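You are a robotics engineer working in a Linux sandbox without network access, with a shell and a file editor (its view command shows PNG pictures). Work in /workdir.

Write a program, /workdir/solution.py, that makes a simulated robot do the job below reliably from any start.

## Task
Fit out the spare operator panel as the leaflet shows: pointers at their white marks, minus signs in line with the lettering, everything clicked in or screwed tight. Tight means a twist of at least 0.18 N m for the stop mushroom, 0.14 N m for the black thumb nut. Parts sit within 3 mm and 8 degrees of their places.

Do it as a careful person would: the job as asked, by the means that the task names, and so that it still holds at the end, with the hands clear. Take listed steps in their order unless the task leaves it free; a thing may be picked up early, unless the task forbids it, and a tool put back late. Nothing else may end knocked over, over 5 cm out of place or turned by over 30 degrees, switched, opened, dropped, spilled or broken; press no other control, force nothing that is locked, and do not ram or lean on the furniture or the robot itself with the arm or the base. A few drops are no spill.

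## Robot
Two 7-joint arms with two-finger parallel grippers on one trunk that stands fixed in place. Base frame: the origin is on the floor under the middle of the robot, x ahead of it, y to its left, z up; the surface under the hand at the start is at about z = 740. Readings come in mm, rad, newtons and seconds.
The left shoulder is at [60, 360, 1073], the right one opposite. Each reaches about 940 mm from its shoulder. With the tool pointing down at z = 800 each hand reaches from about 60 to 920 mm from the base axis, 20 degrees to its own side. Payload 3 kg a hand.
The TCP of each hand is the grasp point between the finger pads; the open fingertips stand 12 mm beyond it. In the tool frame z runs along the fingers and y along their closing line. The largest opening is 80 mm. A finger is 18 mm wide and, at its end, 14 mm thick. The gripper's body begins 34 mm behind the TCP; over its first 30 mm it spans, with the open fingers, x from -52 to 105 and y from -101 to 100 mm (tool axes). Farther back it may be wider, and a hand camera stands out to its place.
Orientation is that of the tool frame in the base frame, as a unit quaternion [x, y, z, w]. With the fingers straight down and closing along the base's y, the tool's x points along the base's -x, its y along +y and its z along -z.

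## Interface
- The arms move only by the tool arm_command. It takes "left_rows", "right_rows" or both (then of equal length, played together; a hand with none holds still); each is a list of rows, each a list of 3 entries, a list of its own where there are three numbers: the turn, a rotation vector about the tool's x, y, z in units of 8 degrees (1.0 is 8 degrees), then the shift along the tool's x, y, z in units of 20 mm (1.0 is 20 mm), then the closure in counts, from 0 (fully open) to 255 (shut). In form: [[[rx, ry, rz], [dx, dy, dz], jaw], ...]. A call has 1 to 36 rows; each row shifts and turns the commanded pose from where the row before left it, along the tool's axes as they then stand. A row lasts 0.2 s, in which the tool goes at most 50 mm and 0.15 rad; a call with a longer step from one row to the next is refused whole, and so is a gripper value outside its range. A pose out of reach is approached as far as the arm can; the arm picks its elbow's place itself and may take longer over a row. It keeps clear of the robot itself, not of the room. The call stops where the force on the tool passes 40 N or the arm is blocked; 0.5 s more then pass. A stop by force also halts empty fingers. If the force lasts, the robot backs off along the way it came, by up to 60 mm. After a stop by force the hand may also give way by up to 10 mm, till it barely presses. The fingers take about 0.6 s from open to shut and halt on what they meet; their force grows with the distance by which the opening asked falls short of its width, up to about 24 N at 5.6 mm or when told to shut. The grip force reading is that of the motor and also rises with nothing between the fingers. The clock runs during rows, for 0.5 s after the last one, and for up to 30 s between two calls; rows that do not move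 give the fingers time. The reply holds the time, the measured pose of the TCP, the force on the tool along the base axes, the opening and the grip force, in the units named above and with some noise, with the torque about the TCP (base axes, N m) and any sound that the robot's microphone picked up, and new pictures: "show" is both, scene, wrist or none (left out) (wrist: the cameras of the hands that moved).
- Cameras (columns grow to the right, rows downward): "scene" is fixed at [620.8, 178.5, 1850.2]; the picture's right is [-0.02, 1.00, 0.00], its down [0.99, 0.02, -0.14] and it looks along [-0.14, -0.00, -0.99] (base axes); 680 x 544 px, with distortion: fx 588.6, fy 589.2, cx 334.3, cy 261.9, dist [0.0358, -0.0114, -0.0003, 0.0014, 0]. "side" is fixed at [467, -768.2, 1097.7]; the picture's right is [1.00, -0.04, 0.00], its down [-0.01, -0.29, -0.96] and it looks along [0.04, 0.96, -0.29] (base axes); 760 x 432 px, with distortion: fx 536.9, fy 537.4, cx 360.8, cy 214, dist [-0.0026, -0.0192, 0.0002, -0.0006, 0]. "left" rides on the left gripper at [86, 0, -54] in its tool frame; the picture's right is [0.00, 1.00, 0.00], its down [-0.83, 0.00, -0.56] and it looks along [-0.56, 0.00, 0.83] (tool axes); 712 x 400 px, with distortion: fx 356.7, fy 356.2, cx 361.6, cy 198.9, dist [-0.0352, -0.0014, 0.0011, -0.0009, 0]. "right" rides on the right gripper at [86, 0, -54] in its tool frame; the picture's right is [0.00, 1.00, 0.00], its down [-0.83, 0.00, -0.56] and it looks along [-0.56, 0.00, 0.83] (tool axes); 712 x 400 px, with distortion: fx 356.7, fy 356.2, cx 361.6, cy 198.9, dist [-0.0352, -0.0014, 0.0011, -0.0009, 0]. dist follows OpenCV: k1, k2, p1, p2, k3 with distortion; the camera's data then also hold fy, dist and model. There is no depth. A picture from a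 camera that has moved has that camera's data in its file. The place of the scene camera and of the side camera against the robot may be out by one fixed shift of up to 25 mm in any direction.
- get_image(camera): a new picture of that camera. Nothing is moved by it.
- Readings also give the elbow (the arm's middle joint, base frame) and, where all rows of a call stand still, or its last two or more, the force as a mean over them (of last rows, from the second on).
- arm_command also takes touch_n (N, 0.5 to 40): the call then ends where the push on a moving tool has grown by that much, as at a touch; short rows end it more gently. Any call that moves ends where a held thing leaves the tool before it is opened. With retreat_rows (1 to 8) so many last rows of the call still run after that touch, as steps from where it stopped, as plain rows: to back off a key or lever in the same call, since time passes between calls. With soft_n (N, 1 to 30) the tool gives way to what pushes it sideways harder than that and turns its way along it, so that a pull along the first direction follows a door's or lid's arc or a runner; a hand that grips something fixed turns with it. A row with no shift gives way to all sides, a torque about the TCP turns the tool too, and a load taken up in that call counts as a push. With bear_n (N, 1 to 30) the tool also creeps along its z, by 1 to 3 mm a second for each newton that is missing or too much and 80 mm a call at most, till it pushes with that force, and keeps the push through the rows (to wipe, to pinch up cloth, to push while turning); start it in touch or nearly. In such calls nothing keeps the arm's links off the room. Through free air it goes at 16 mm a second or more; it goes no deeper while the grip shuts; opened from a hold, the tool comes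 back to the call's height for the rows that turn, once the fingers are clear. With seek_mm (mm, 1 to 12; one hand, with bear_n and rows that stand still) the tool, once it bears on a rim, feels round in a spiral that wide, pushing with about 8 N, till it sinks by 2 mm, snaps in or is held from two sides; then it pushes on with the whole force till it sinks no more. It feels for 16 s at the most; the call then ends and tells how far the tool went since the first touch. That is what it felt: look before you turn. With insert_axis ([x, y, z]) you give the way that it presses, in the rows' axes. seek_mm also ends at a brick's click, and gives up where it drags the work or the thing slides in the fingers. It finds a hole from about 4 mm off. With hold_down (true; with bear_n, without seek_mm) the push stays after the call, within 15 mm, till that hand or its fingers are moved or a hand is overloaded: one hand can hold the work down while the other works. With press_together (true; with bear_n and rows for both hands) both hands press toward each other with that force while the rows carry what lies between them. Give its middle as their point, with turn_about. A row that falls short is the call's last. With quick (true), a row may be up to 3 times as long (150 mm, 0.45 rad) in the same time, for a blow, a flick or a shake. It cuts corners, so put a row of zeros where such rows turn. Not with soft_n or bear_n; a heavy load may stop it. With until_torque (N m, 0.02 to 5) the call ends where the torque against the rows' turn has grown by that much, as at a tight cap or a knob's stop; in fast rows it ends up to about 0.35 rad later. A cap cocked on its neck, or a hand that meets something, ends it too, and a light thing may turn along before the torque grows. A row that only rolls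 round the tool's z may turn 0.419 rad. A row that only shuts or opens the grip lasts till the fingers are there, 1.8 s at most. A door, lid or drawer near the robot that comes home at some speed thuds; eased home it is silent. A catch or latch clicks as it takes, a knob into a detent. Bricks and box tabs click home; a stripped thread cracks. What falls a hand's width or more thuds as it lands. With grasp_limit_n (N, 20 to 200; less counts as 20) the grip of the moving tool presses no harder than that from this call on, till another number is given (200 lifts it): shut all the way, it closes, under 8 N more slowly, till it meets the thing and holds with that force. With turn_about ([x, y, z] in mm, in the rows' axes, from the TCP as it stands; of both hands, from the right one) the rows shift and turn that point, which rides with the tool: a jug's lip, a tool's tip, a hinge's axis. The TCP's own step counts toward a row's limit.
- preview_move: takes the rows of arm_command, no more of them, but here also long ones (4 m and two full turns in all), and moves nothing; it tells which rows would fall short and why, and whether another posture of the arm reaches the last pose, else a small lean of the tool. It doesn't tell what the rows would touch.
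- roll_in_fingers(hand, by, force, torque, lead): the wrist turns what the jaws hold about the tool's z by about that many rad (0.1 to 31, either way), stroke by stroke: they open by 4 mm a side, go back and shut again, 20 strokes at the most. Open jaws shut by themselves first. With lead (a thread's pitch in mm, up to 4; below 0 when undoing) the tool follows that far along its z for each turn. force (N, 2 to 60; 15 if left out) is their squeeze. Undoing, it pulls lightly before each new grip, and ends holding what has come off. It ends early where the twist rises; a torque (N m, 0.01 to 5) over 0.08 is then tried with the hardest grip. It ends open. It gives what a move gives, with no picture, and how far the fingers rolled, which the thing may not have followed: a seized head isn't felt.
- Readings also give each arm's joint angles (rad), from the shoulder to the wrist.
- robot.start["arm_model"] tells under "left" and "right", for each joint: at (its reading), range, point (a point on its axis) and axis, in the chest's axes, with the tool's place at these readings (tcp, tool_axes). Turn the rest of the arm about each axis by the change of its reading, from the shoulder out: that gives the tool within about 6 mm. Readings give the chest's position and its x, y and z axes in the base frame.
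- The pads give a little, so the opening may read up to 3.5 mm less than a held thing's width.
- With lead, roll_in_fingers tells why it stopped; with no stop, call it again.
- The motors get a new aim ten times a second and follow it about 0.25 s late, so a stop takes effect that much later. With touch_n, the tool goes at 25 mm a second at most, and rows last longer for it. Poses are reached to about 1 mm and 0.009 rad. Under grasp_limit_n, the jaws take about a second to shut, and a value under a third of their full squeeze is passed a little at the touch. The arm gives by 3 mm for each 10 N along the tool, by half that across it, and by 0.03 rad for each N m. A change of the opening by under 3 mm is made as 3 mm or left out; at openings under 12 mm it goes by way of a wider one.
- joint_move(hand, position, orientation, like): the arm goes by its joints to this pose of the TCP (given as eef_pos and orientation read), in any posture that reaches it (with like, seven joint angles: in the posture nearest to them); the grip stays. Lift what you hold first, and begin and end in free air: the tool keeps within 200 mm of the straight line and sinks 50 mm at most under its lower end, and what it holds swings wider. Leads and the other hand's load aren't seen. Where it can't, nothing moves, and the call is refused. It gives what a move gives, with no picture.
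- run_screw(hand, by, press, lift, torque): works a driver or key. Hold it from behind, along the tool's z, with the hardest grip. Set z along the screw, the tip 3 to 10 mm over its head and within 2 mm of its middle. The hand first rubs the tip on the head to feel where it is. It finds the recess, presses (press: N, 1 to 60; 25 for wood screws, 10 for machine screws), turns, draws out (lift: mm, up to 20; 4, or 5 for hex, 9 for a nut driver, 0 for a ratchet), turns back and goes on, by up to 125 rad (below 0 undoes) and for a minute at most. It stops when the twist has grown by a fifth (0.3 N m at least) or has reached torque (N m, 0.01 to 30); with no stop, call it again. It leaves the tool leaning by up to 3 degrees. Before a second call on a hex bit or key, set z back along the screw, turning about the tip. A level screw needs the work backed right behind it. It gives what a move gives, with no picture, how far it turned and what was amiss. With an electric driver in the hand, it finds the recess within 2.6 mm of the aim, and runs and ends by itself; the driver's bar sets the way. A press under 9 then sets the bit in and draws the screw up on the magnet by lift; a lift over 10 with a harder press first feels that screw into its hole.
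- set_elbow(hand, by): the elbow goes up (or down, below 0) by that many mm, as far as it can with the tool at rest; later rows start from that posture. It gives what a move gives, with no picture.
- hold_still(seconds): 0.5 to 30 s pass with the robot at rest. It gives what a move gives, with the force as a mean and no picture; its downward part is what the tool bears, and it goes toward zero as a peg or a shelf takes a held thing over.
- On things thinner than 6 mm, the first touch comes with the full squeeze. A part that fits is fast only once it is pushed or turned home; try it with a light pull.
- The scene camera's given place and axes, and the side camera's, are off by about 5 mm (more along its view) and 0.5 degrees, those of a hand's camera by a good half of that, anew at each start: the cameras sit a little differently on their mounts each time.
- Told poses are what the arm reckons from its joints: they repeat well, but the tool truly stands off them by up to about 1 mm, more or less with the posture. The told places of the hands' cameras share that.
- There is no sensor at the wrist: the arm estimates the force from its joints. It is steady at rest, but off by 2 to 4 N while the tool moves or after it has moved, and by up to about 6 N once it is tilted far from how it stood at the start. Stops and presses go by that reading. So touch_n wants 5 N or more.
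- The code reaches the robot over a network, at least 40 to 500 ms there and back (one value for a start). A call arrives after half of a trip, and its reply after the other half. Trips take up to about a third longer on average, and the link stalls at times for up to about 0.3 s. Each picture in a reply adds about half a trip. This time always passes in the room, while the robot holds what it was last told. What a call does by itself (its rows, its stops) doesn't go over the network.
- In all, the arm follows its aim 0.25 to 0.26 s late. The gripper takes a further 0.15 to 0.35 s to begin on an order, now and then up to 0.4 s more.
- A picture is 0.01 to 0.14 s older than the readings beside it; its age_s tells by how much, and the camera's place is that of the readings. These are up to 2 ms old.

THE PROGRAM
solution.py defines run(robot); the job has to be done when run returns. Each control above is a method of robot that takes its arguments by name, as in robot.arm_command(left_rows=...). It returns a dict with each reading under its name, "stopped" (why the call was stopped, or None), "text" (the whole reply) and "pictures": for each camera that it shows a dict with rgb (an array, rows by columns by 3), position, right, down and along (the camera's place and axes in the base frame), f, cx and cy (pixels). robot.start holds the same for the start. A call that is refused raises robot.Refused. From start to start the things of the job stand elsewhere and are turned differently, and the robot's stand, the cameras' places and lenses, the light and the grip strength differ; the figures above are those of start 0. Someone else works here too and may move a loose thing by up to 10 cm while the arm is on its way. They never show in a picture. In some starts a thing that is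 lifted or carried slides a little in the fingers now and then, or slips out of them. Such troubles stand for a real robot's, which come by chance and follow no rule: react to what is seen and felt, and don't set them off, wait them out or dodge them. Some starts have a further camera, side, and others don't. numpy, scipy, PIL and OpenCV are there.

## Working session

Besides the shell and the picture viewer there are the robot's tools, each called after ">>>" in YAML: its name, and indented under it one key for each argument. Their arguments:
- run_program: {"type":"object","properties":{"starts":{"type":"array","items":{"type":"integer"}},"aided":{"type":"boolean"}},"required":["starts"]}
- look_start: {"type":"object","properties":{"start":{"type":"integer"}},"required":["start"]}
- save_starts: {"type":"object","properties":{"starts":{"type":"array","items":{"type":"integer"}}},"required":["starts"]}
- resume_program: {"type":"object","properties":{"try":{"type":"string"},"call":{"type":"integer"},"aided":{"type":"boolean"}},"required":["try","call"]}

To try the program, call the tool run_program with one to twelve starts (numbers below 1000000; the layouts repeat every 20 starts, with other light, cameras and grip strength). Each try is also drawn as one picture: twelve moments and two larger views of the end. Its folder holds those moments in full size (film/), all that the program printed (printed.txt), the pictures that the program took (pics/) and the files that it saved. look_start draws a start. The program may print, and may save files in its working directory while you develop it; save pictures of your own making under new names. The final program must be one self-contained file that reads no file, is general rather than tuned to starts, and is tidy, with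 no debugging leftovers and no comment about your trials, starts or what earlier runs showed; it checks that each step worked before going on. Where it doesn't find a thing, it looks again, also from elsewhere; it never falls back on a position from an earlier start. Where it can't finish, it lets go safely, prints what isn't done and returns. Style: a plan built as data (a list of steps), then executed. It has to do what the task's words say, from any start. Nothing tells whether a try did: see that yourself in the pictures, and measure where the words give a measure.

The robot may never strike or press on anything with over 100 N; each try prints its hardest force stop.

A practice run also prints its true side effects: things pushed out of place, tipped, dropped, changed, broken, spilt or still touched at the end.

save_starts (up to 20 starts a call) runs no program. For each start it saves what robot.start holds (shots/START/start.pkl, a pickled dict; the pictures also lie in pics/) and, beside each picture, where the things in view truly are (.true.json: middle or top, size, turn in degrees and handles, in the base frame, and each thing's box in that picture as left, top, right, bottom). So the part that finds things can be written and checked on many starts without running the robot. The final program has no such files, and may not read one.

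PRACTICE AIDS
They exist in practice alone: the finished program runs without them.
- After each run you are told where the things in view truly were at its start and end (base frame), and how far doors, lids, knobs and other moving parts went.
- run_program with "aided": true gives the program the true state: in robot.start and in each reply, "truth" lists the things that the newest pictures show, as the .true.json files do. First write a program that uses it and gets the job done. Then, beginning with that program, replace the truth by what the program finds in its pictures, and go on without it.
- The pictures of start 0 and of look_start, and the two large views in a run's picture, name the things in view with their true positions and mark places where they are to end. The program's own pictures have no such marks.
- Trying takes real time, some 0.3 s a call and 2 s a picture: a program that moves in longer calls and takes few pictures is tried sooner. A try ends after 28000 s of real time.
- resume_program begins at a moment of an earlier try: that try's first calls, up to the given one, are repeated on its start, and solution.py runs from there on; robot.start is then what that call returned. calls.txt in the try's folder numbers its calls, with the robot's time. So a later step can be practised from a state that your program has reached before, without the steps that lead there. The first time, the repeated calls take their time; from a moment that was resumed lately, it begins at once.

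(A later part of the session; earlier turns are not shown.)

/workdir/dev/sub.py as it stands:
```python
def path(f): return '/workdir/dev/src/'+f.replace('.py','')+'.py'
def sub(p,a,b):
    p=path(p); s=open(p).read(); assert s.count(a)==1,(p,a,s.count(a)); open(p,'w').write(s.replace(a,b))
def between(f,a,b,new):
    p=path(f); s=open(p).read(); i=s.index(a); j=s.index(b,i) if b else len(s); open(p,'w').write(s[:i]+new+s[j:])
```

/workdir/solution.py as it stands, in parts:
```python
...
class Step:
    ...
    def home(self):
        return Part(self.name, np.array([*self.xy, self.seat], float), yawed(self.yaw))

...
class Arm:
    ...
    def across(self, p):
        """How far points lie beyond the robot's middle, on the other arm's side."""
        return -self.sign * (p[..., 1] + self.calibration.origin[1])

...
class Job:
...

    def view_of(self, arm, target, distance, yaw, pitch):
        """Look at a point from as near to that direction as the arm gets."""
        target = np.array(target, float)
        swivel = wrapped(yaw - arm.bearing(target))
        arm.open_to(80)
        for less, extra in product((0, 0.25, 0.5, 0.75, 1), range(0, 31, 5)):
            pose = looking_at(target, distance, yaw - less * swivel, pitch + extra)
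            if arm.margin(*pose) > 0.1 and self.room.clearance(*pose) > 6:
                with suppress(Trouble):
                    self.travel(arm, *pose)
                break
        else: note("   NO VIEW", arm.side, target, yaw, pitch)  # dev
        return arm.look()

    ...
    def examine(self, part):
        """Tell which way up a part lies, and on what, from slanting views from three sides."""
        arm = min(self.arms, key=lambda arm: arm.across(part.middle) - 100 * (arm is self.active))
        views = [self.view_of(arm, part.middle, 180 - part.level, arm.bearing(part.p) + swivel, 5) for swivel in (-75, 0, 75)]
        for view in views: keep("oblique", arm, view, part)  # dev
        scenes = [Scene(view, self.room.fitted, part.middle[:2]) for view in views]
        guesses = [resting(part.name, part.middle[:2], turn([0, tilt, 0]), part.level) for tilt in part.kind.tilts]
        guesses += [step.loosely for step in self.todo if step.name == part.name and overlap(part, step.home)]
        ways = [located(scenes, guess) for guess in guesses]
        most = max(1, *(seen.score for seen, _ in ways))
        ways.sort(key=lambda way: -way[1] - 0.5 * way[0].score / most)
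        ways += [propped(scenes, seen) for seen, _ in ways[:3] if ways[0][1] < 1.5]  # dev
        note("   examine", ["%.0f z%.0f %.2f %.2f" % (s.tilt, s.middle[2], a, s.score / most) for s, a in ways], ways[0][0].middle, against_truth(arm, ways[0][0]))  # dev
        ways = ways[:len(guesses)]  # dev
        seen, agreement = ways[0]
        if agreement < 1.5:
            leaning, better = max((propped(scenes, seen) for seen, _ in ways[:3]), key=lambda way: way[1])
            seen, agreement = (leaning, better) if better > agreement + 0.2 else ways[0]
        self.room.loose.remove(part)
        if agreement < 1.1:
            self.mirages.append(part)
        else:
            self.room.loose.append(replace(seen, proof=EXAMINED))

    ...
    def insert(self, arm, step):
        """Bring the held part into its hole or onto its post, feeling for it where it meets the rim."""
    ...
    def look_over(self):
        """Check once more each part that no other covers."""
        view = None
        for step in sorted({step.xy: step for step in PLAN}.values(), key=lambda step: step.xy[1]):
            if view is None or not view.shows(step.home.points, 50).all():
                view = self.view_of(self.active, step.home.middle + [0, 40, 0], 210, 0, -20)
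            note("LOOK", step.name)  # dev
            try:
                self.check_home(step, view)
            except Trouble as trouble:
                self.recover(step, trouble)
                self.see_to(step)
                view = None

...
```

```bash
cd /workdir/dev; cat src/40_shapes.py src/45_find.py
```

```text
# ---------------------------------------------------------------- parts in pictures

def faces(view, part):
    """A part's convex pieces from far to near: colour, outline in space, outline in the picture."""
    p, R, shape = part.p, part.R, part.kind.shape
    level = (view.eye - p) @ R[:, 2]
    pieces = []
    for colour, points in sorted(shape, key=lambda piece: -max(piece[1][0, 2] - level, level - piece[1][-1, 2], 0)):
        points = points @ R.T + p
        if points[:, 2].max() > 0.6 or not over_panel(p) or p[2] < -20:  # else it is sunk in its hole
            pixels = view.project(points)
            hull = cv2.convexHull(pixels.astype(np.float32), returnPoints=False)[:, 0]
            pieces.append((colour, points[hull], pixels[hull]))
    return pieces


def paint(pieces, values, margin, zoom=1):
    """Draw the pieces, each with its value: the drawing and the pixel of its top left corner."""
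    pixels = np.vstack([piece[2] for piece in pieces])
    corner = np.floor(pixels.min(0)).astype(int) - margin
    size = np.minimum(np.ceil(pixels.max(0)).astype(int) - corner + margin + 1, 500)
    drawing = np.zeros(size[::-1] * zoom, np.uint8)
    for (_, _, outline), value in zip(pieces, values):
        fixed_point = np.round(((outline - corner + 0.5) * zoom - 0.5) * 16).astype(np.int32)
        cv2.fillConvexPoly(drawing, fixed_point, value, cv2.LINE_8, 4)
    return drawing, corner


def model_edges(view, part):
    """Points on the edges that a part would show: places, normals in the picture, weights."""
    pieces, zoom = faces(view, part), 3
    drawing, corner = paint(pieces, range(1, len(pieces) + 1), 4, zoom)
    colours = np.array(["ground"] + [piece[0] for piece in pieces])

    def piece_at(pixels):
        k = np.clip(np.round((pixels - corner + 0.5) * zoom - 0.5).astype(int), 0, np.array(drawing.shape[::-1]) - 1)
        return drawing[k[:, 1], k[:, 0]]

    edges = []
    for number, (colour, points, pixels) in enumerate(pieces, 1):
        loop = np.c_[points, pixels][np.r_[:len(points), 0]]
        way = np.r_[0, np.cumsum(np.linalg.norm(np.diff(loop[:, 3:], axis=0), axis=1))] + 1e-9
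        before, at, after = (np.stack([np.interp((np.arange(1, way[-1], 2.5) + d) % way[-1], way, a) for a in loop.T], -1)
                             for d in (-1, 0, 1))
        normals = (after - before)[:, [4, 3]] * [1, -1]
        normals /= np.linalg.norm(normals, axis=1, keepdims=True) + 1e-9
        inner, outer = piece_at(at[:, 3:] - 0.8 * normals), piece_at(at[:, 3:] + 0.8 * normals)
        shown = (inner == number) & (outer < number) & (colours[outer] != colour) & view.shows(at[:, :3])
        shown &= (at[:, 2] > -1) | ~over_panel(view.on_level(at[:, 3:], 0)) if len(at) else True
        edges.append(np.c_[at[:, :3], normals, np.where(outer == 0, 1.0, 0.6)][shown])
    edges = np.vstack(edges)
    return edges[:, :3], edges[:, 3:5], edges[:, 5]


def nearest_edges(view, pixels, normals, reach):
    """How far along each normal the picture's likeliest edge lies, and how strong it is."""
    t = np.arange(-reach - 1, reach + 1.01, 0.5)
    lines = (pixels[:, None] + normals[:, None] * t[:, None]).astype(np.float32)
    aside = (normals[:, None, ::-1] * [1, -1]).astype(np.float32)
    tones = sum(cv2.remap(view.tones, lines + k * aside, None, cv2.INTER_LINEAR, borderMode=cv2.BORDER_REPLICATE)
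                for k in (-1, 0, 1)) / 3
    slope = np.linalg.norm(tones[:, 2:] - tones[:, :-2], axis=2)
    left, here, right, t = slope[:, :-2], slope[:, 1:-1], slope[:, 2:], t[2:-2]
    merit = (here >= np.maximum(left, right)) * np.minimum(here, 1 + 0.3 * here) * np.exp(-(t / reach) ** 2)
    best = np.arange(len(merit)), merit.argmax(1)
    fine = 0.25 * (left - right)[best] / np.minimum((left - 2 * here + right)[best], -1e-6)
    return np.clip(t[best[1]] + fine, -reach, reach), np.where(merit[best] > 0, here[best], 0)


def fit_edges(views, part, leeway, reaches=(6, 4, 3, 2, 2, 1.5, 1.5)):
    """Move a part onto the edges in the views: the part as moved and the share of its edges found.

    Each row of leeway is a shift and a turn about the part's middle by which it may well be off.
    """
    leeway = np.array(leeway, float)
    centre, x = part.middle, np.zeros(len(leeway))
    for reach in reaches:
        slopes, misfits, found = [np.eye(len(x))], [-x], []
        for view in views:
            points, normals, weights = model_edges(view, part)
            if len(points) < 10:
                continue
            pixels = view.project(points)
            offsets, strengths = nearest_edges(view, pixels, normals, reach)
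            moved = points + 0.01 * (leeway[:, None, :3] + np.cross(np.radians(leeway[:, None, 3:]), points - part.middle))
            weights = weights * np.clip(strengths / 0.6, 0, 1) / (1 + (offsets / (0.35 * reach)) ** 2)
            slopes.append(((view.project(moved) - pixels) * normals).sum(2).T / 0.01 * weights[:, None])
            misfits.append(offsets * weights)
            found.extend((abs(offsets) < 1) & (strengths > 0.25))
        if not found:
            return part, 0.0
        step = np.linalg.lstsq(np.vstack(slopes), np.concatenate(misfits), rcond=None)[0]
        x, R = x + step, turn(step @ leeway[:, 3:]) @ part.R
        part = replace(part, p=centre + x @ leeway[:, :3] - R[:, 2] * part.kind.height / 2, R=R)
    return part, np.mean(found)


def pointer_heading(view, p):
    """Which way the bar on the top of an upright knob at p points; None if no bar shows."""
    xy = np.mgrid[-8:8:0.25, -8:8:0.25].reshape(2, -1).T
    points = np.c_[xy, np.full(len(xy), KINDS["knob"].height)] + p
    shown = (np.hypot(*xy.T) < 8) & view.shows(points, 1)
    if shown.mean() < 0.6:
        return None
    xy, grey = xy[shown], view.sample(view.rgb.mean(2).astype(np.float32), points[None, shown])[0]

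    def misfits(x):
        along, across = (xy @ yawed(x[0])[:2, :2] - x[1:]).T
        design = np.c_[expit(4 * (POINTER - abs(across))) * expit(4 * along), np.ones(len(xy)), xy]
        weights = np.linalg.lstsq(design, grey, rcond=None)[0]
        return design @ np.r_[max(weights[0], 0), weights[1:]] - grey

    start = min(([yaw, 0, 0] for yaw in range(0, 360, 10)), key=lambda x: np.linalg.norm(misfits(x)))
    fit = least_squares(misfits, start, x_scale=[10, 1, 1])
    return fit.x[0] if fit.fun.var() < 0.4 * grey.var() else None


def measured(views, part):
    """A resting part, shifted and turned on its level to fit close views, and the share of its edges found."""
    seen, share = fit_edges(views, part, [[8, 0, 0, 0, 0, 0], [0, 8, 0, 0, 0, 0], [0, 0, 0, 0, 0, 20]])
    if part.tilt < 1 and not part.kind.period:
        seen.R = part.R
    elif part.tilt < 1 and part.name == "knob" and (yaw := pointer_heading(views[0], seen.p)) is not None:
        seen.R = yawed(yaw)
    return seen, share


# ---------------------------------------------------------------- finding parts

# The agreement, up to 2, that a close look has to show for a part to be believed to lie as thought.
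EXAMINED, EXPECTED, DOUBTFUL = 0.8, 1.25, np.inf


@dataclass(eq=False)
class Part:
    name: str
    p: np.ndarray
    R: np.ndarray
    score: float = 0.0  # how much of a picture it explains, in mm2
    match: float = 0.0  # how well its colours agree with the picture, up to 1
    apart: bool = True  # it shows whole, with bare ground around it
    proof: float = EXPECTED

    @property
    def kind(self):
        return KINDS[self.name]

    @property
    def middle(self):
        return self.p + self.R[:, 2] * self.kind.height / 2

    @property
    def points(self):
        return self.kind.points @ self.R.T + self.p

    @property
    def level(self):
        return 0.0 if over_panel(self.middle) else TABLE

    @property
    def tilt(self):
        return np.degrees(np.arccos(np.clip(self.R[2, 2], -1, 1)))

    @property
    def settled(self):
        return round(self.tilt) in self.kind.tilts


def box(half, low, high):
    return spread(np.linspace(-half[0], half[0], 9), np.linspace(-half[1], half[1], 17), (low, high))


def over_panel(p, margin=0):
    return (abs(p[..., :2]) < PANEL_HALF + margin).all(-1)


def resting(name, xy, R, level):
    """The part in this attitude with its middle over xy, set down on the level."""
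    kind = KINDS[name]
    return Part(name, np.r_[xy - R[:2, 2] * kind.height / 2, level - (kind.points @ R[2]).min()], R)


def attitudes(kind, tilt, step=15):
    """The ways in which a part may be turned at this tilt."""
    period = {0: kind.period, 180: 90 * kind.square}.get(round(tilt), 360)
    rolls = (0, 90) if kind.period == 180 and 45 < tilt < 135 else (0,)
    return [yawed(yaw) @ turn([0, tilt, 0]) @ yawed(roll) for yaw in range(0, period or 1, step) for roll in rolls]


def colour_features(rgb, ground):
    brightest = rgb.max(-1) + 0.25
    return np.stack([np.log((rgb.mean(-1) + 0.1) / (ground.mean(-1) + 0.1)),
                     (rgb[..., 0] - rgb[..., 1]) / brightest, (rgb[..., 2] - rgb[..., 1]) / brightest], -1)


def likeness(differences, spread):
    return -4.5 * np.log1p(((differences / spread) ** 2).sum(-1) / 6) - np.log(spread).sum()


def table_coloured(rgb):
    red, green, blue = (rgb[..., i] + 0.01 for i in range(3))
    return (blue > 1.08 * red) & (blue < 1.55 * red) & (blue > 1.03 * green) & (green > 0.4) & (green < 2.6)


class Scene:
    """A view read as colours: for each pixel, how much likelier each part colour is than the bare ground."""

    def __init__(self, view, fitted=(), heed=None):
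        """The panel's holes and posts and the fitted parts are ignored, except at the place to heed."""
        self.view = view
        rgb = cv2.GaussianBlur(view.rgb.astype(np.float32), (0, 0), 0.6) / view.grey.astype(np.float32)
        self.rgb = rgb
        self.scale = view.scale(view.on_level(view.size / 2, TABLE))
        top = view.cover([box(PANEL_HALF - 3, 0, 0)])
        panel = view.cover([box(PANEL_HALF + 1, TABLE, 0), box(FEET_HALF, TABLE, TABLE + 4)], 1)
        known = ([np.vstack([ring(r + 1, 0), ring(r + 1, z)]) + [x, y, 0] for x, y, r, z in POSTS]
                 + [ring(r + 1, 0, 1 if square else None) + [x, y, 0] for x, y, r, square in HOLES])
        known = [solid for solid in known + [part.points for part in fitted]
                 if heed is None or np.hypot(*(solid.mean(0)[:2] - heed)) > 5]
        table = cv2.medianBlur(np.uint8(table_coloured(cv2.blur(rgb, (3, 3)))), int(16 * self.scale) | 1) > 0
        size = int(75 * self.scale) | 1  # what isn't table and is larger than any part is foreign
        foreign = np.pad(np.uint8(view.hidden | ~table & ~panel), size, constant_values=1)
        foreign = cv2.morphologyEx(foreign, cv2.MORPH_OPEN, np.ones((size, size)))[size:-size, size:-size] > 0
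        shown = ~view.hidden & ~view.cover(known, 1)
        self.heeded = {TABLE: shown & ~foreign & ~panel, 0: shown & ~foreign & (top | ~panel)}  # for parts on each level
        ground = np.where(top[..., None], self.usual(top & shown), self.usual(table & self.heeded[TABLE]))
        features = colour_features(rgb, ground)
        off_ground = features - colour_features(ground, ground)
        off_ground[..., 0] /= np.where(off_ground[..., 0] < 0, 2, 1)  # shadows
        odds = {colour: likeness(features - middle, spread) for colour, (middle, spread) in COLOURS.items()}
        odds["ground"] = likeness(off_ground, GROUND_SPREAD)
        best = np.max(list(odds.values()), 0)
        agreement = {colour: np.exp((odds[colour] - best) / 2).astype(np.float32) for colour in odds}
        agreement["black"] = np.maximum(agreement["black"], 0.7 * agreement["white"] * self.glare())
        self.evidence = {colour: agreement[colour] - agreement["ground"] for colour in COLOURS}
        self.bare = (agreement["ground"] > 0.5) | table & (features[..., 0] < 0)
        shade = np.log(rgb.max(2) + 0.3)
        relief = (shade - cv2.GaussianBlur(shade, (0, 0), 2.5 * self.scale)) / 0.2
        for mark, sign, weight in (("light mark", 1, 12), ("dark mark", -1, 4)):  # small, but they tell much
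            self.evidence[mark] = np.float32(weight * (np.clip(sign * relief, 0, 1) - 0.5))

    def glare(self):
        """Where the camera's lamp is mirrored by level faces, so that black looks pale."""
        spot = ring(0.25 * (self.view.eye[2] - TABLE), TABLE) + self.view.eye * [1, 1, 0]
        return self.view.cover([spot])

    def usual(self, where):
        """The ground's colour about each pixel, judged from the given pixels."""
        rgb = self.rgb
        if where.sum() < 500:
            return np.ones_like(rgb)
        filled = np.where(where[..., None], rgb, np.median(rgb[where][::7], 0))
        small = np.clip(filled[2::4, 2::4] * 60, 0, 255).astype(np.uint8)
        smooth = cv2.medianBlur(small, int(self.scale * 15) * 2 + 1).astype(np.float32) / 60
        return cv2.resize(cv2.GaussianBlur(smooth, (0, 0), 2), rgb.shape[1::-1])

    def placed(self, part, reach):
        """The part shifted on its level by up to reach to where it explains most, with its score."""
        view, scale = self.view, self.view.scale(part.middle)
        pieces, names = faces(view, part), [None, *self.evidence, "hole", "steel"]
        drawing, corner = paint(pieces, [names.index(piece[0]) for piece in pieces], int(5 * scale) + 1)
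        slack = int(reach * scale)
        size = np.array(drawing.shape[::-1]) + 2 * slack

        def window(image):
            return cv2.warpAffine(image, np.c_[np.eye(2), slack - corner], size.tolist(), flags=cv2.INTER_NEAREST)

        heeded = window(np.uint8(self.heeded[part.level]))
        sums = {colour: cv2.matchTemplate(window(self.evidence[colour]) * heeded, np.float32(drawing == names.index(colour)), cv2.TM_CCORR)
                for colour in {piece[0] for piece in pieces} & set(self.evidence)}
        _, best, _, (j, i) = cv2.minMaxLoc(sum(sums.values()))
        agreeing = sum(sums[colour][i, j] for colour in sums if colour in COLOURS)
        under = np.s_[i:i + drawing.shape[0], j:j + drawing.shape[1]]
        body = (drawing > 0) & (drawing < names.index("hole"))
        heeded, bare = heeded[under] > 0, (heeded * window(np.uint8(self.bare)))[under] > 0
        near, far = (cv2.dilate(np.uint8(drawing > 0), np.ones((int(d * scale) * 2 + 1,) * 2)) > 0 for d in (2, 5))
        around = far & ~near
        apart = bare[around].sum() > max(0.65 * heeded[around].sum(), 0.3 * around.sum()) and heeded[body].sum() > 0.65 * body.sum()
        shift = view.on_level(view.project(part.middle) + [j - slack, i - slack], part.middle[2]) - part.middle
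        score = best / scale ** 2 * heeded[far].mean() ** 2
        return Part(part.name, part.p + shift, part.R, score, agreeing / max(heeded[body].sum(), 1), apart)

    def lacks(self, part):
        """Whether the part's place is in plain view and the part isn't there."""
        pixels = self.view.project(part.points[::5]).round().astype(int)
        plain = self.view.shows(part.points, 10).all() and self.heeded[part.level][pixels[:, 1], pixels[:, 0]].all()
        return plain and self.placed(part, 3).match < 0.2

    def spots(self, colour, width, level):
        """Places on a level about which enough of a colour shows for a thing of that width."""
        size = int(width * self.scale) | 1
        share = cv2.blur(np.maximum(self.evidence[colour], 0) * self.heeded[level], (size, size))
        share = cv2.GaussianBlur(share, (0, 0), size / 8)
        peaks = np.argwhere((share > 0.13) & (share == cv2.dilate(share, np.ones((size, size)))))
        places = [self.view.on_level(peak[::-1], level + 13)[:2] for peak in peaks[np.argsort(-share[tuple(peaks.T)])]]
        return [xy for xy in places if over_panel(xy) == (level == 0)][:12]

    def find(self, name, astray):
        """What may be parts of that name. One that is astray may lie anywhere and any way up."""
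        kind, found = KINDS[name], []
        colours = dict.fromkeys(colour for colour, _ in kind.shape if colour in (kind.colour, "black" * astray))
        ways = [R for tilt in kind.tilts[:None if astray else 1] for R in attitudes(kind, tilt)]
        for level, colour in product((TABLE, 0) if astray else (TABLE,), colours):
            for xy in self.spots(colour, kind.width, level):
                part = max((self.placed(resting(name, xy, R, level), 10) for R in ways), key=lambda part: part.score)
                if part.match > 0.35 and part.apart:
                    found.append(replace(part, proof=DOUBTFUL) if astray else part)
        return found


def judged(scenes, part):
    tries = [scene.placed(part, 1) for scene in scenes]
    return replace(part, score=np.mean([each.score for each in tries]), match=np.mean([each.match for each in tries]))


def located(scenes, part):
    """The part as the scenes show it near its place, at its height and tilt, and the agreement of edges and colours."""
    def tried(R):
        tries = [scene.placed(Part(part.name, part.middle - R[:, 2] * part.kind.height / 2, R), 12) for scene in scenes]
        p = np.average([each.p for each in tries], 0, [max(each.score, 1) for each in tries])
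        return judged(scenes, replace(part, p=p, R=R))

    ways = attitudes(part.kind, part.tilt, 10) if part.settled and part.proof != EXAMINED else [part.R]
    best, share = measured([scene.view for scene in scenes], max(map(tried, ways), key=lambda guess: guess.score))
    best = judged(scenes, best)
    return best, share + best.match


def propped(scenes, part):
    """Likewise for a part that may lie higher or lean on something."""
    fits = [fit_edges([scene.view for scene in scenes], replace(part, p=part.p + lift * UP),
                      np.diag([8, 8, 8, 20, 20, 20]), (14, 12, 10, 8, 6, 4, 3, 2, 2, 1.5)) for lift in (0, 7, 14)]
    best, share = max(fits, key=lambda fit: fit[1])
    best = judged(scenes, best)
    return best, share + best.match


def overlap(a, b):
    return np.hypot(*(a.middle - b.middle)[:2]) < 0.4 * (a.kind.width + b.kind.width)


def in_line(view, a, b):
    """Whether two parts take up much the same place in a view."""
    apart = np.linalg.norm(view.project(a.middle) - view.project(b.middle))
    return apart < 0.33 * sum(part.kind.width * view.scale(part.middle) for part in (a, b))


def distinct(parts, wanted=None):
    """The best of the parts, none on top of another; with wanted, no more of a name than that list holds."""
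    kept = []
    for part in sorted(parts, key=lambda part: -part.score * part.match):
        surplus = wanted is not None and sum(other.name == part.name for other in kept) >= wanted.count(part.name)
        if not surplus and not any(overlap(part, other) for other in kept):
            kept.append(part)
    return kept
```

```bash
cd /workdir/dev; cat src/60_arm.py src/65_plan.py; cat build.sh; cat x_sab.py
```

```text
# ---------------------------------------------------------------- the arms

RESTING = np.array([0.2, 0.0, 0.0, 2.1, 0.0, 1.0, 0.0])
FINGERTIP = 12   # how far the fingers reach beyond the TCP
STIFFNESS = 2.4  # N for each mm that the arm is asked to go beyond what it meets


class Trouble(Exception):
    """Something didn't work out, but another attempt may."""


class Stuck(Exception):
    """The job can't go on."""


class Chain:
    """An arm's joints, to tell ahead which poses it reaches and with how much to spare."""

    def __init__(self, model, chest, calibration):
        self.at, self.limits = np.array(model["at"], float), np.array(model["range"], float)
        self.points, axes = calibration.local(np.add(model["point"], chest), np.transpose(model["axis"]))
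        self.tcp, self.tool = calibration.local(np.add(model["tcp"], chest), np.transpose(model["tool_axes"]))
        self.axes = axes.T
        self.limits[2] = -1.3, 1.3                          # the elbow stays up,
        self.limits[3, 0], self.limits[5, 0] = 0.55, 0.05  # and neither it nor the wrist gets straight

    def forward(self, joints):
        R, shift, axes, points = np.eye(3), np.zeros(3), [], []
        for axis, point, angle in zip(self.axes, self.points, joints - self.at):
            axes.append(R @ axis)
            points.append(R @ point + shift)
            R = R @ cv2.Rodrigues(axis * angle)[0]
            shift = points[-1] - R @ point
        return R @ self.tcp + shift, R @ self.tool, np.array(axes), np.array(points)

    def solve(self, p, R):
        """The joint angles for a pose in the usual posture, elbow up, and the least margin to a joint's end."""
        joints, (low, high) = RESTING.copy(), self.limits.T
        joints[6] = np.radians(heading((self.forward(joints)[1].T @ R)[:, 0])) * np.sign(self.axes[6] @ self.tool[:, 2])
        for _ in range(25):
            at, axes_now, axes, points = self.forward(joints)
            error = np.r_[(p - at) / 300, cv2.Rodrigues(R @ axes_now.T)[0][:, 0]]
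            jacobian = np.c_[np.cross(axes, at - points) / 300, axes].T
            pull = -0.3 * joints * [0, 0, 1, 0, 0.3, 0, 0]
            step = pull + jacobian.T @ np.linalg.solve(jacobian @ jacobian.T + 0.002 * np.eye(6), error - jacobian @ pull)
            joints += step / max(1, abs(step).max() / 0.5)
            joints[:6] = np.clip(joints, low, high)[:6]
            if abs(error).max() < 0.003:
                break
        joints[6] = wrapped(joints[6] - self.limits[6].mean(), 2 * np.pi) + self.limits[6].mean()
        margin = np.minimum(joints - low, high - joints).min()
        return joints, margin if abs(error).max() < 0.01 else -1.0

    def wrist(self, p, R):
        """Points on the housing of the wrist, which bulges to one side, for a pose of the tool."""
        axes, points = self.forward(self.solve(p, R)[0])[2:]
        frame = np.array([axes[4], np.cross(axes[5], axes[4]), axes[5]])
        return np.vstack([ring(52, side, n=20) for side in range(-50, 131, 15)]) @ frame + points[5]

    def sweep(self, joints, p, R):
        """The poses that the tool passes when the joints go straight from these angles to a pose."""
        return [self.forward(angles)[:2] for angles in np.linspace(joints, self.solve(p, R)[0], 9)]


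class Arm:
    def __init__(self, robot, side):
        self.robot, self.side, self.sign = robot, side, 1 if side == "left" else -1
        self.jaw, self.reply = 0, robot.start
        self.clicked = False            # a part was heard to snap in, and not to pop out again
        self.hold, self.grip = None, 0  # the held part in the tool's frame, and the opening on it
        self.troubled = []              # poses at which something went wrong
        self.adopt(Calibration(np.zeros(6), ROUGH_PANEL))

    def adopt(self, calibration):
        self.calibration = calibration
        self.chain = Chain(self.robot.start["arm_model"][self.side], self.robot.start["chest position"], calibration)
        self.read(self.reply)

    def read(self, reply):
        self.reply = reply
        p, quaternion, self.force, self.joints = (np.array(reply[f"{self.side}_{name}"], float) for name in
                                                  ("eef_pos", "orientation", "contact_force", "joint angles"))
        self.p, self.R = self.calibration.local(p, Rotation.from_quat(quaternion).as_matrix())
        self.opening, self.squeeze = reply[f"{self.side}_width"], reply[f"{self.side}_finger_force"]
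        heard = "".join(line for line in reply["text"].splitlines() if line.startswith("heard"))
        if "snap" in heard or "pop" in heard:
            self.clicked = heard.rfind("snap") > heard.rfind("pop")
        if heard: note("   ", heard)  # dev

    @property
    def held(self):
        return Part(self.hold.name, self.p + self.R @ self.hold.p, self.R @ self.hold.R)

    def bearing(self, p):
        return heading(p - self.chain.points[0])

    def across(self, p):
        """How far points lie beyond the robot's middle, on the other arm's side."""
        return -self.sign * (p[..., 1] + self.calibration.origin[1])

    def margin(self, p, R):
        return self.chain.solve(p, R)[1]

    def strain(self, p, R):
        """A cost for how hard the pose and the space above it are to reach, and for trouble met near it."""
        margin = self.margin(p, R)
        margin = min(margin, self.margin(p + 100 * UP, R)) if margin > 0.03 else margin
        wrist = p - 200 * R[:, 2]
        crossing = max(self.across(wrist) - 80, 0) / np.clip(wrist[0] - self.chain.points[0, 0] - 320, 25, 200)
        troubles = sum(np.hypot(*(p - at)[:2]) < 30 and np.trace(axes.T @ R) > 2.9 for at, axes in self.troubled)
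        return 0.08 / margin + crossing + 2 * troubles if margin > 0.03 else np.inf

    def is_at(self, p, R, mm, degrees):
        return np.linalg.norm(p - self.p) < mm and np.linalg.norm(turn_of(self.R.T @ R)) < degrees

    def is_wound(self):
        """Whether the joints have drifted from the usual posture."""
        joints, margin = self.chain.solve(self.p, self.R)
        return margin > 0 and abs(joints - self.joints).max() > 0.45

    def way(self, p, R, start=None, step=45):
        """The poses of a straight move. In a long one the tool turns the way that its joints allow."""
        start = self.p if start is None else start
        between = [] if self.is_at(np.r_[p[:2], self.p[2]], R, 150, 12) else self.chain.sweep(self.joints, p, R)[1:-1]
        keys = Rotation.from_matrix([self.R, *(axes for _, axes in between), R])
        turning = np.degrees((keys[:-1].inv() * keys[1:]).magnitude().max()) * (len(keys) - 1)
        shares = np.linspace(0, 1, 1 + int(np.ceil(max(np.linalg.norm(p - start) / step, turning / 8.2, 1))))
        return list(zip(start + np.outer(shares, p - start), Slerp(np.linspace(0, 1, len(keys)), keys)(shares).as_matrix()))

    def play(self, rows, **options):
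        """Run rows; gives why they were stopped, or None."""
        for first in range(0, len(rows), 36):
            self.read(self.robot.arm_command(**{f"{self.side}_rows": rows[first:first + 36]}, **options))
            if self.reply["stopped"]:
                if "as much as was asked" not in self.reply["stopped"] and "it sank" not in self.reply["stopped"]: note("   STOPPED:", self.reply["stopped"][:130], self.p, self.force)  # dev
                break
        if "out of reach" in self.reply["text"]: note("   ", [l for l in self.reply["text"].splitlines() if "out of reach" in l][0][:200], self.joints)  # dev
        return self.reply["stopped"]

    def still(self, rows):
        return [[[0, 0, 0], [0, 0, 0], self.jaw]] * rows

    def move(self, p, R=None, step=45, rest=0, **options):
        poses = self.way(p, self.R if R is None else R, step=step)
        rows = [[(turn_of(a.T @ b) / 8).tolist(), (a.T @ (to - at) / 20).tolist(), self.jaw]
                for (at, a), (to, b) in zip(poses, poses[1:])]
        return self.play(rows + self.still(rest), **options)

    def rise(self, by, **options):
        return self.move(self.p + by * UP, **options)

    def feel(self, p, R, step, touch, slack):
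        """Move till within slack of a pose, or till a touch is felt twice at one place; tells whether it got there."""
        for _ in range(4):
            before = self.p
            stop = self.move(p, R, step=step, rest=1, touch_n=touch) or ""
            if np.linalg.norm(self.p - p) < slack or np.linalg.norm(self.p - before) < 2 or "blocked" in stop:
                break
        return np.linalg.norm(self.p - p) < slack

    def settle(self, p, R):
        """Go to a pose close by and make up for what the arm falls short."""
        for _ in range(3):
            if not self.is_at(p, R, 0.35, 0.4):
                self.move(p, R, step=25, rest=1)

    def repose(self, p, R):
        """Go to a pose by the joints, into the usual posture, if the robot finds a way."""
        position, axes = self.calibration.base(p, R)
        before = self.joints  # dev
        with suppress(self.robot.Refused):
            self.read(self.robot.joint_move(hand=self.side, position=position.tolist(), like=self.chain.solve(p, R)[0].tolist(),
                                            orientation=Rotation.from_matrix(axes).as_quat().tolist()))
        note("   reposed" if self.joints is not before else "   REFUSED", p, before, self.joints)  # dev

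    def push(self, force, z):
        """Press down with about that force, on something that holds the TCP at height z."""
        self.rise(z - self.p[2] - (force - max(self.force[2], 0)) / STIFFNESS, step=1.5, rest=2)

    def seek(self):
        self.play(self.still(3), bear_n=10, seek_mm=4, insert_axis=(-self.R[2]).tolist())

    def roll(self, by, **options):
        """Turn what lies between the fingers; gives how far, and whether it got tight."""
        self.read(self.robot.roll_in_fingers(hand=self.side, by=by, force=15, **options))
        self.open_to(self.opening + 1)
        note("   roll", self.p, [l[:150] for l in self.reply["text"].splitlines() if not l.startswith(("left_", "right_", "chest", "time"))])  # dev
        return self.reply["fingers rolled"], "rose to the torque" in self.reply["text"]

    def open_to(self, width):
        """Set the opening that the next rows ask for."""
        self.jaw = int(np.clip(255 * (1 - width / 80), 0, 255))

    def set_fingers(self, width):
        self.open_to(width)
        if self.play(self.still(3)):  # the fingertips rub on something
            self.rise(1, rest=3)

    def holds_on(self):
        """Shut the fingers once more, to tell whether the part is still between them."""
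        self.set_fingers(0)
        if self.opening < 0.5 * self.grip:
            self.hold = None
        return self.hold is not None

    def release(self, width):
        """Open the fingers till they are free."""
        for extra in (0, 0, 4, 8):
            self.set_fingers(width + extra)
            if self.squeeze < 8 and self.opening > min(width, 80) - 2.5:
                break
            note("   not free", self.opening, width, self.squeeze)  # dev
        self.hold = None

    def look(self):
        reply = self.robot.get_image(camera=self.side)
        self.truth = reply.get("truth")  # dev
        return View(reply["pictures"][self.side], self.opening, self.calibration)



# ---------------------------------------------------------------- room for the hand

def shell(half, *profile):
    """Points 6 mm apart on a surface that runs along y and has this profile in x and z."""
    line = np.vstack([np.linspace(a, b, int(np.hypot(*np.subtract(a, b)) / 6) + 2) for a, b in zip(profile, profile[1:])])
    return np.array([(x, y, z) for x, z in line for y in np.linspace(-half, half, half // 3 + 2)])


PAD = spread((-9, 9), (0,), (-6, FINGERTIP))
FINGER = np.vstack([spread((-9, -3, 3, 9), (0, 7, 14), (12, 4)), spread((-9, 0, 9), (16,), (-6,)),
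                    spread((-10, 0, 10), (22,), (-14,)), spread((-10, 0, 10), (28,), (-22,))])
HAND_BODY = np.vstack([  # the palm, the bracket behind it, the camera and the wrist, with some room to spare
    shell(103, (-33, -85), (-33, -57), (-19.5, -32), (19.5, -32), (33, -57), (33, -85)),
    shell(20, (-54, -77), (-54, -41), (-30, -41)), shell(24, (68, -43), (99, -43), (112, -63)),
    *[ring(58, z, n=16) for z in (-100, -150, -200)]])
LOAD = np.vstack([ring(29, 14, n=8), ring(15, 28, n=8)])  # what a held part may take up
COLUMNS, DEPTHS = np.arange(-640, 641, 8), np.arange(120, 420, 4)
LEAFLET_LEAN, CARTON_TOP = 0.56, TABLE + 90


def hand_points(opening):
    finger = FINGER + [0, opening / 2, 0]
    return np.vstack([finger, finger * [1, -1, 1], HAND_BODY])


def column_of(points):
    return np.clip(np.round((points[..., 1] - COLUMNS[0]) / 8).astype(int), 0, len(COLUMNS) - 1)


class Room:
    """What the hand has to keep clear of."""

    def __init__(self):
        self.loose, self.fitted = [], []
        self.free = np.zeros((len(DEPTHS), len(COLUMNS)), bool)
        self.brown = self.free.copy()
        self.front, self.leaning = np.full(len(COLUMNS), DEPTHS[0]), np.zeros(len(COLUMNS), bool)

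    def map_back(self, scene):
        """Note how far back the table is clear, and whether the leaning leaflet or a carton ends it."""
        cells = spread(DEPTHS, COLUMNS, (TABLE,)).reshape(*self.free.shape, 3)
        rgb, shown = scene.view.sample(scene.rgb, cells), scene.view.shows(cells)
        self.free |= shown & table_coloured(rgb)
        self.brown |= shown & (rgb[..., 0] > 1.35 * rgb[..., 2])
        taken = ~self.free
        for part in self.loose:
            taken &= np.hypot(*np.moveaxis(cells - part.middle, 2, 0)[:2]) > part.kind.radius + 18

        def share_behind(mask):
            return cv2.blur(np.float32(mask), (3, 12), anchor=(1, 0), borderType=cv2.BORDER_REPLICATE)

        starts = taken & (share_behind(taken) > 0.6)
        starts[-1] = True
        first = starts.argmax(0)
        self.front = minimum_filter1d(DEPTHS[first], 3)
        self.leaning = share_behind(self.brown)[first, np.arange(len(first))] < 0.2

    def holds(self, part):
        """Whether a part lies in front of the things at the back, as the leaflet's pictures of parts don't."""
        return not self.free.any() or part.middle[0] < self.front[column_of(part.middle)]

    def gaps(self, points, but=None):
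        """The least distance of the points from each thing in the room, except the part given."""
        solids = np.array([(x, y, r, z) for x, y, r, z in POSTS]
                          + [(*part.middle[:2], np.hypot(*(part.points - part.middle)[:, :2].T).max(), part.points[:, 2].max())
                             for part in self.loose + self.fitted if part is not but])
        low = points[points[:, 2] <= max(solids[:, 3].max(), points[:, 2].min()) + 25]
        aside = np.hypot(low[:, :1] - solids[:, 0], low[:, 1:2] - solids[:, 1]) - solids[:, 2]
        blocks = [np.maximum((abs(low[:, :2]) - half).max(1), low[:, 2] - top).min()
                  for half, top in ((PANEL_HALF, 0), (FEET_HALF, TABLE + 5))]
        column = column_of(points)
        setback = np.where(self.leaning[column], LEAFLET_LEAN * (points[:, 2] - TABLE), 200 * (points[:, 2] > CARTON_TOP))
        return np.r_[np.maximum(aside, low[:, 2:] - solids[:, 3]).min(0), blocks, points[:, 2].min() - TABLE,
                     (self.front[column] + setback - points[:, 0]).min() - 4]

    def clearance(self, p, R):
        """How far the open hand, with what it may hold, keeps from everything."""
        return self.gaps(np.vstack([hand_points(80), LOAD]) @ R.T + p).min()

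    def crowding(self, p, R, opening, level, but):
        """A cost for how near the hand comes to things; infinite where it may touch one."""
        points = hand_points(opening) @ R.T + p
        tips = np.s_[:2 * len(FINGER), 2]
        points[tips] = np.maximum(points[tips], level + 7)  # the fingertips are meant to come near their level
        gaps = self.gaps(points, but)
        return np.inf if gaps.min() < 0 else 3 * np.exp(-gaps / 3).sum() + 8 * max(1.5 - gaps.min(), 0)

    def tightness(self, points):
        """Likewise for a piece of the arm, whose place is less sure."""
        gap = self.gaps(points).min()
        return np.inf if gap < 8 else max(24 - gap, 0) / 2

    def clearings(self, arm):
        """A few roomy places on the table that the arm reaches with ease."""
        spots = spread(range(-300, 101, 25), range(-425, 426, 25), (TABLE + 10,))
        room = np.array([np.delete(self.gaps(spot[None]), -2).min() for spot in spots])
        reach = np.hypot(*(spots - arm.chain.points[0])[:, :2].T)
        merit = np.minimum(room, 130) - 0.4 * np.maximum(abs(reach - 540) - 60, 0) - 0.05 * abs(spots[:, 1])
        merit -= np.maximum(arm.across(spots) - 40, 0)
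        chosen = []
        for spot in spots[np.argsort(-merit), :2]:
            if len(chosen) < 3 and all(np.hypot(*(spot - other)) > 60 for other in chosen):
                chosen.append(spot)
        return chosen

    def rests(self, arm, part):
        """The part, the same way up, in those places."""
        return [resting(part.name, xy, yawed(yaw) @ part.R, TABLE) for xy in self.clearings(arm) for yaw in range(0, 360, 30)]


# ---------------------------------------------------------------- choosing grasps

PICK_PLAY, RELEASE_PLAY = 9, 6  # how much wider than a part the fingers open
EASY, HARD = 8, 16  # costs of a move


@dataclass(eq=False)
class Grasp:
    p: np.ndarray
    R: np.ndarray
    width: float
    least: float = 0  # the width may shrink to this, if the part turns in the jaws
    doubt: float = 0  # a cost for being shallow or askew


@dataclass(eq=False)
class Place:
    p: np.ndarray
    R: np.ndarray
    goal: Part    # where the part is to be
    short: float  # by how much the fingertips keep it from getting there


@dataclass(eq=False)
class Move:
    """One transfer of a part."""
    cost: float
    arm: Arm
    part: Part
    grasp: Grasp
    place: Place
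    seats: bool = False


def lowest_tcp(R, level):
    """The height at which the fingertips just clear the level."""
    return level + 1.8 + FINGERTIP * abs(R[2, 2]) + 9 * abs(R[2, 0]) + 25 * abs(R[2, 1])


def pitch_of(R):
    return np.degrees(np.arccos(np.clip(-R[2, 2], -1, 1)))


def grasps(part, rough):
    """The ways to take a part from above with the jaws level; rough ones may leave it turned in the jaws."""
    kind, axis, points = part.kind, part.R[:, 2], part.points
    tilted, lying = abs(axis[2]) < 0.996, abs(axis[2]) < 0.8
    facing = heading(axis if tilted else part.R[:, 0])
    for yaw in range(0, 360, 10 if rough else 15):
        askew = abs(wrapped(yaw, 90)) if lying or kind.square else abs(wrapped(yaw, 180)) * tilted
        line = tool_axes(facing + yaw)[:, 1]
        across = (points - part.middle) @ line
        width, point = np.ptp(across), part.middle + line * (across.max() + across.min()) / 2
        if askew and not rough:
            continue
        by_waist = lying and yaw % 180 == 0
        if by_waist:
            width, point = kind.width, part.p + axis * kind.waist
        elif axis[2] > 0.8:
            width, point = width if kind.square else kind.width, part.p + axis * kind.grip
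        least = min(kind.width, kind.height) if lying and not by_waist else kind.width if askew else width
        touched = [points[side * (points - point) @ line > width / 2 - 1.3, 2].max(initial=-99) for side in (1, -1)]
        top = point[2] + 2 if by_waist and not kind.square else min(touched)
        for pitch in np.arange(-50, 31, 2.5 if rough else 10):
            R = tool_axes(facing + yaw, pitch)
            deepest, highest = max(point[2], lowest_tcp(R, part.level)), lowest_tcp(R, top - 6)
            for lift in np.unique(np.clip(np.arange(0, 16 if rough else 6, 2.5), 0, max(highest - deepest, 0))):
                p = np.r_[point[:2], deepest + lift]
                if by_waist or axis[2] > 0.8:
                    on_skirt = kind.skirt + 1.5 - ((PAD @ R.T + p - part.p) @ axis).min()
                    p += axis * [1, 1, axis[2] > 0] * max(on_skirt, 0)
                yield Grasp(p, R, width, least, lift / 5 + askew / 10)


def spun(part, step=15):
    """The part turned about the vertical in all the ways that leave it looking the same."""
    return [Part(part.name, part.p, yawed(yaw) @ part.R) for yaw in range(0, 360, part.kind.period or step)]


def tipped(part, grasp, spots, lean):
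    """The part tipped about the jaws' line to within lean of its next resting attitude on the way to upright."""
    wanted = (part.kind.side if part.tilt > 140 else 0) + lean
    tips = [turn(grasp.R[:, 1] * sign * (part.tilt - wanted)) for sign in (1, -1)]
    return [resting(part.name, xy, yawed(yaw - heading(grasp.R[:, 1])) @ tip @ part.R, 0 if over_panel(xy) else TABLE)
            for tip in tips if abs((tip @ part.R)[2, 2] - np.cos(np.radians(wanted))) < 0.01
            for xy in spots if over_panel(xy) or -0.6 < (tip @ grasp.R)[2, 0] < 0.83 for yaw in range(0, 360, 15)]


class Planner:
    """Weighs grasps and places for one arm and one part by room, reach and lean of the hand."""

    def __init__(self, room, arm, part):
        self.room, self.arm, self.part, self.known = room, arm, part, {}

    def cost(self, p, R, opening, level, limit):
        """What a pose of the hand costs; only worked out in full if that is less than the limit."""
        cost = pitch_of(R) / 25 if pitch_of(R) < 79 else np.inf
        for term, work_out in (("room", lambda: self.room.crowding(p, R, opening, level, self.part)),
                               ("reach", lambda: self.arm.strain(p, R)),
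                               ("wrist", lambda: self.room.tightness(self.arm.chain.wrist(p, R)))):
            if cost >= limit:
                return np.inf
            key = (term, np.r_[p * 2, R.ravel() * 100, opening].astype(int).tobytes())
                self.known[key] = work_out()
            cost += self.known[key]
        return cost

    def place(self, grasp, held, goals, limit=np.inf):
        """The best of the goals for a part that lies as held does in this grasp: cost and place."""
        best = limit, None
        for goal in goals:
            motion = goal.R @ held.R.T
            p, R = goal.p + motion @ (grasp.p - held.p), motion @ grasp.R
            level = max(goal.level, goal.points[:, 2].min())
            short = max(0, lowest_tcp(R, level) - 0.5 - p[2])
            if short < 4.5:
                p, cost = p + UP * short, short / 2 + (3 - np.trace(motion)) / 10 + np.linalg.norm(p - grasp.p) / 1000
                cost += self.cost(p, R, grasp.width + RELEASE_PLAY, level, best[0] - cost)
                if cost < best[0]:
                    best = cost, Place(p, R, goal, short)
        return best

    def options(self, part, rough=False):
        """The grasps of the part, lying thus, the handiest first, each with the cost of getting there."""
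        costs = [(grasp.doubt + (3 - np.trace(self.arm.R.T @ grasp.R)) / 12 + np.linalg.norm(grasp.p - self.arm.p) / 1000, grasp)
                 for grasp in grasps(part, rough)]
        return sorted(costs, key=lambda option: option[0] + pitch_of(option[1].R) / 25)

    def transfer(self, part, options, goals, limit):
        """The best move of the part to one of its goals; None if none costs less than the limit."""
        best = None
        for cost, grasp in options:
            cost += self.cost(grasp.p, grasp.R, grasp.width + PICK_PLAY, part.level, limit - cost)
            if cost < limit:
                more, place = self.place(grasp, part, goals(grasp), limit - cost)
                if place:
                    best, limit = Move(cost + more, self.arm, part, grasp, place), cost + more - 0.1
        return best

    def onward(self, part, step, limit):
        """Seat the part if it is upright, else tip it up: all the way, or so far that it falls into place."""
        options = self.options(part)
        if part.tilt < 30:
            move = self.transfer(part, options, lambda grasp: spun(step.home), limit)
            return move and replace(move, seats=True)
        move = self.transfer(part, options, lambda grasp: tipped(part, grasp, BARE_SPOTS, 0), limit)
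        if move or limit <= EASY:
            return move
        spots = [*BARE_SPOTS, *self.room.clearings(self.arm)]
        return self.transfer(part, options, lambda grasp: tipped(part, grasp, spots, part.kind.lean), limit)

    def aside(self, step, planners, limit):
        """Move the part to a clear spot from which it costs less than the limit to go on."""
        options, rests = self.options(self.part, rough=True), self.room.rests(self.arm, self.part)
        while move := self.transfer(self.part, options, lambda grasp: rests, 25):
            rest = move.place.goal
            if any(planner.onward(rest, step, limit) for planner in planners):
                return replace(move, cost=move.cost + limit)
            rests.remove(rest)
        return None


def cheapest(moves):
    return min(filter(None, moves), key=lambda move: move.cost, default=None)


def choose(room, arms, part, step):
    """The next move for a part: onward if that is easy, else first aside; None if there is no way."""
    planners = [Planner(room, arm, part) for arm in arms]
    move = cheapest(planner.onward(part, step, HARD) for planner in planners)
    for limit in (EASY, HARD - 3):
        if not move or move.cost > limit + 2:
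            move = cheapest([move] + [planner.aside(step, planners, limit) for planner in planners])
    return move
#!/bin/bash
# build.sh [extra]: lib.py = all parts; solution.py = lib + extra. build.sh final: without the dev lines
cd /workdir/dev; cat src/*.py > lib.py
if [ "$1" = final ]; then grep -v '# dev$' lib.py > ../solution.py; else cat lib.py $1 > ../solution.py; fi


class Clumsy(Arm):
    """Test arm: lets go of what it carries at a random row."""
    fuse = None
    def play(self, rows, **options):
        if self.hold is None or self.fuse is None or options or len(rows) < 1 or not any(np.any(r[1]) for r in rows) or np.linalg.norm(rows[0][1]) < 0.6:
            return super().play(rows, **options)
        if self.fuse >= len(rows):
            self.fuse -= len(rows)
            return super().play(rows)
        k, self.fuse = self.fuse, None
        wide = int(255 * (1 - min(self.grip + 14, 80) / 80))
        rest = (rows[k:] + self.still(3))[:3]
        super().play(rows[:k] + [[r[0], r[1], wide] for r in rest] + [[[0, 0, 0], [0, 0, 0], wide]] * 3 + self.still(3))
        note("   SABOTAGE", self.hold.name, self.p)
        self.reply["stopped"] = "the held thing left the tool"
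        return self.reply["stopped"]


class Test(Job):
    def take(self, move):
        super().take(move)
        if self.due and (move.seats or self.rng.random() < 0.3):
            self.due = False
            rows = 2 + np.linalg.norm((move.place.p - move.grasp.p)[:2]) / 45
            move.arm.fuse = int(rows * self.rng.uniform(0.3, 1.15))


def run(robot):
    job = Test(robot); job.rng = np.random.default_rng(int(robot.start["left_eef_pos"][0] * 10))
    job.arms = [Clumsy(robot, side) for side in ("left", "right")]
    job.measure_panel()
    for scene in job.survey(SURVEY):
        job.room.map_back(scene)
    for step in PLAN:
        job.due = job.rng.random() < (0.3 if "lens" in step.name else 0.5 if step.means == "click" else 0.8)
        for arm in job.arms: arm.fuse = None
        try:
            job.see_to(step)
        except Stuck as reason:
            print("STUCK", reason); note("STUCK", reason)
            job.stand_down()
    job.due = False
    job.stand_down()
    print("Not done: " + ", ".join(step.name for step in job.todo) if job.todo else "The panel is fitted out.")
```

```bash
cd /workdir/dev; cat > /tmp/e.py <<'EOF'
import sys; sys.path.insert(0,'/workdir/dev')
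from sub import *
sub('70_job', '''    def view_of(self, arm, target, distance, yaw, pitch):''', '''    def handiest(self, p):
        """The arm on whose side a point lies; near the middle, the one that is over the work."""
        return min(self.arms, key=lambda arm: arm.across(p) - 100 * (arm is self.active))

    def view_of(self, arm, target, distance, yaw, pitch):''')
sub('70_job', '''        arm = min(self.arms, key=lambda arm: arm.across(part.middle) - 100 * (arm is self.active))
''', '''        arm = self.handiest(part.middle)
''')
sub('70_job', '''                view = self.view_of(self.active, step.home.middle + [0, 40, 0], 210, 0, -20)
''', '''                view = self.view_of(self.handiest(step.home.p), step.home.middle + [0, 40, 0], 210, 0, -20)
''')
EOF
python3 /tmp/e.py; grep -n "handiest" src/*.py; ./build.sh final; python3 -m py_compile ../solution.py && wc ../solution.py; grep -n "dev\|note(\|keep(\|truth" ../solution.py; python3 -m pyflakes ../solution.py 2>&1 | head
```

```text
src/65_plan.py:236:        """The grasps of the part, lying thus, the handiest first, each with the cost of getting there."""
src/70_job.py:62:    def handiest(self, p):
src/70_job.py:162:        arm = self.handiest(part.middle)
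src/70_job.py:474:                view = self.view_of(self.handiest(step.home.p), step.home.middle + [0, 40, 0], 210, 0, -20)
 1740 10838 85794 ../solution.py
python3.13: No module named pyflakes
```

```bash
cd /workdir; ls runs | tail -8; d=$(ls -d runs/029_start200); ls $d; grep -n "roll" $d/calls.txt | cut -c1-200; tail -3 $d/calls.txt | cut -c1-200; grep -n "roll" $d/log.txt | cut -c1-400
```

```text
027_start215
028_start215
029_start200
029_start214
029_start215
029_start216
029_start217
029_start235
calls.txt
film
film.png
kept.pkl
log.txt
pics
printed.txt
solution.py
721:721 1283.8 s roll_in_fingers
725:725 1316.7 s roll_in_fingers
728:728 1348.4 s roll_in_fingers
732:732 1365.2 s roll_in_fingers
766:766 1454.6 s roll_in_fingers
770:770 1487.6 s roll_in_fingers
773:773 1519.5 s roll_in_fingers
775:775 1549.8 s roll_in_fingers
779:779 1582.6 s roll_in_fingers
783:783 1631.5 s roll_in_fingers
795 1649.7 s get_image
796 1655.5 s arm_command
797 1657.4 s arm_command
244:   roll [ 49.1 125.6  40.2] ['fingers rolled: 6.301', 'strokes: 3']
245:   roll [ 48.7 125.9  38.7] ['fingers rolled: 6.301', 'strokes: 3']
246:   roll [ 48.7 125.8  37.1] ['fingers rolled: 6.301', 'strokes: 3']
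247:   roll [ 48.9 125.7  37.1] ['fingers rolled: 0.035', 'strokes: 2', 'stopped: the twist at the wrist rose to the torque asked for']
258:   roll [ -52.1 -111.4   48.7] ['fingers rolled: 6.301', 'strokes: 4']
259:   roll [ -51.6 -111.2   47.2] ['fingers rolled: 6.301', 'strokes: 4']
260:   roll [ -51.3 -111.3   46.6] ['fingers rolled: 6.301', 'strokes: 4']
261:   roll [ -51.4 -111.2   45. ] ['fingers rolled: 6.301', 'strokes: 4']
262:   roll [ -51.4 -111.3   42.9] ['fingers rolled: 6.301', 'strokes: 4']
263:   roll [ -51.5 -111.    42.1] ['fingers rolled: 5.568', 'strokes: 6', 'stopped: the twist at the wrist rose to the torque asked for']
```

```bash
cd /workdir; cat > dev/x_tight.py <<'EOF'
import numpy as np
def run(robot):
    s = robot.start
    side = min(("left", "right"), key=lambda k: s[k + "_eef_pos"][2])
    def go(rows, **o):
        r = robot.arm_command(**{side + "_rows": rows}, **o)
        return r
    r = go([[[0,0,0],[0,0,0],255]] * 8)
    print(side, r[side + "_eef_pos"], r[side + "_width"], r[side + "_torque"], r[side + "_joint angles"][6])
    out = []
    for k in range(16):
        r = go([[[0,0,-0.04 if k < 10 else -0.2],[0,0,0],255]] + [[[0,0,0],[0,0,0],255]] * 4)
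        out.append("%.3f" % r[side + "_torque"][2])
    print("undo torque", " ".join(out), r[side + "_joint angles"][6])
    go([[[0,0,0],[0,0,0],0]] * 4)
EOF
cp dev/x_tight.py solution.py
```

```text
(no output)
```

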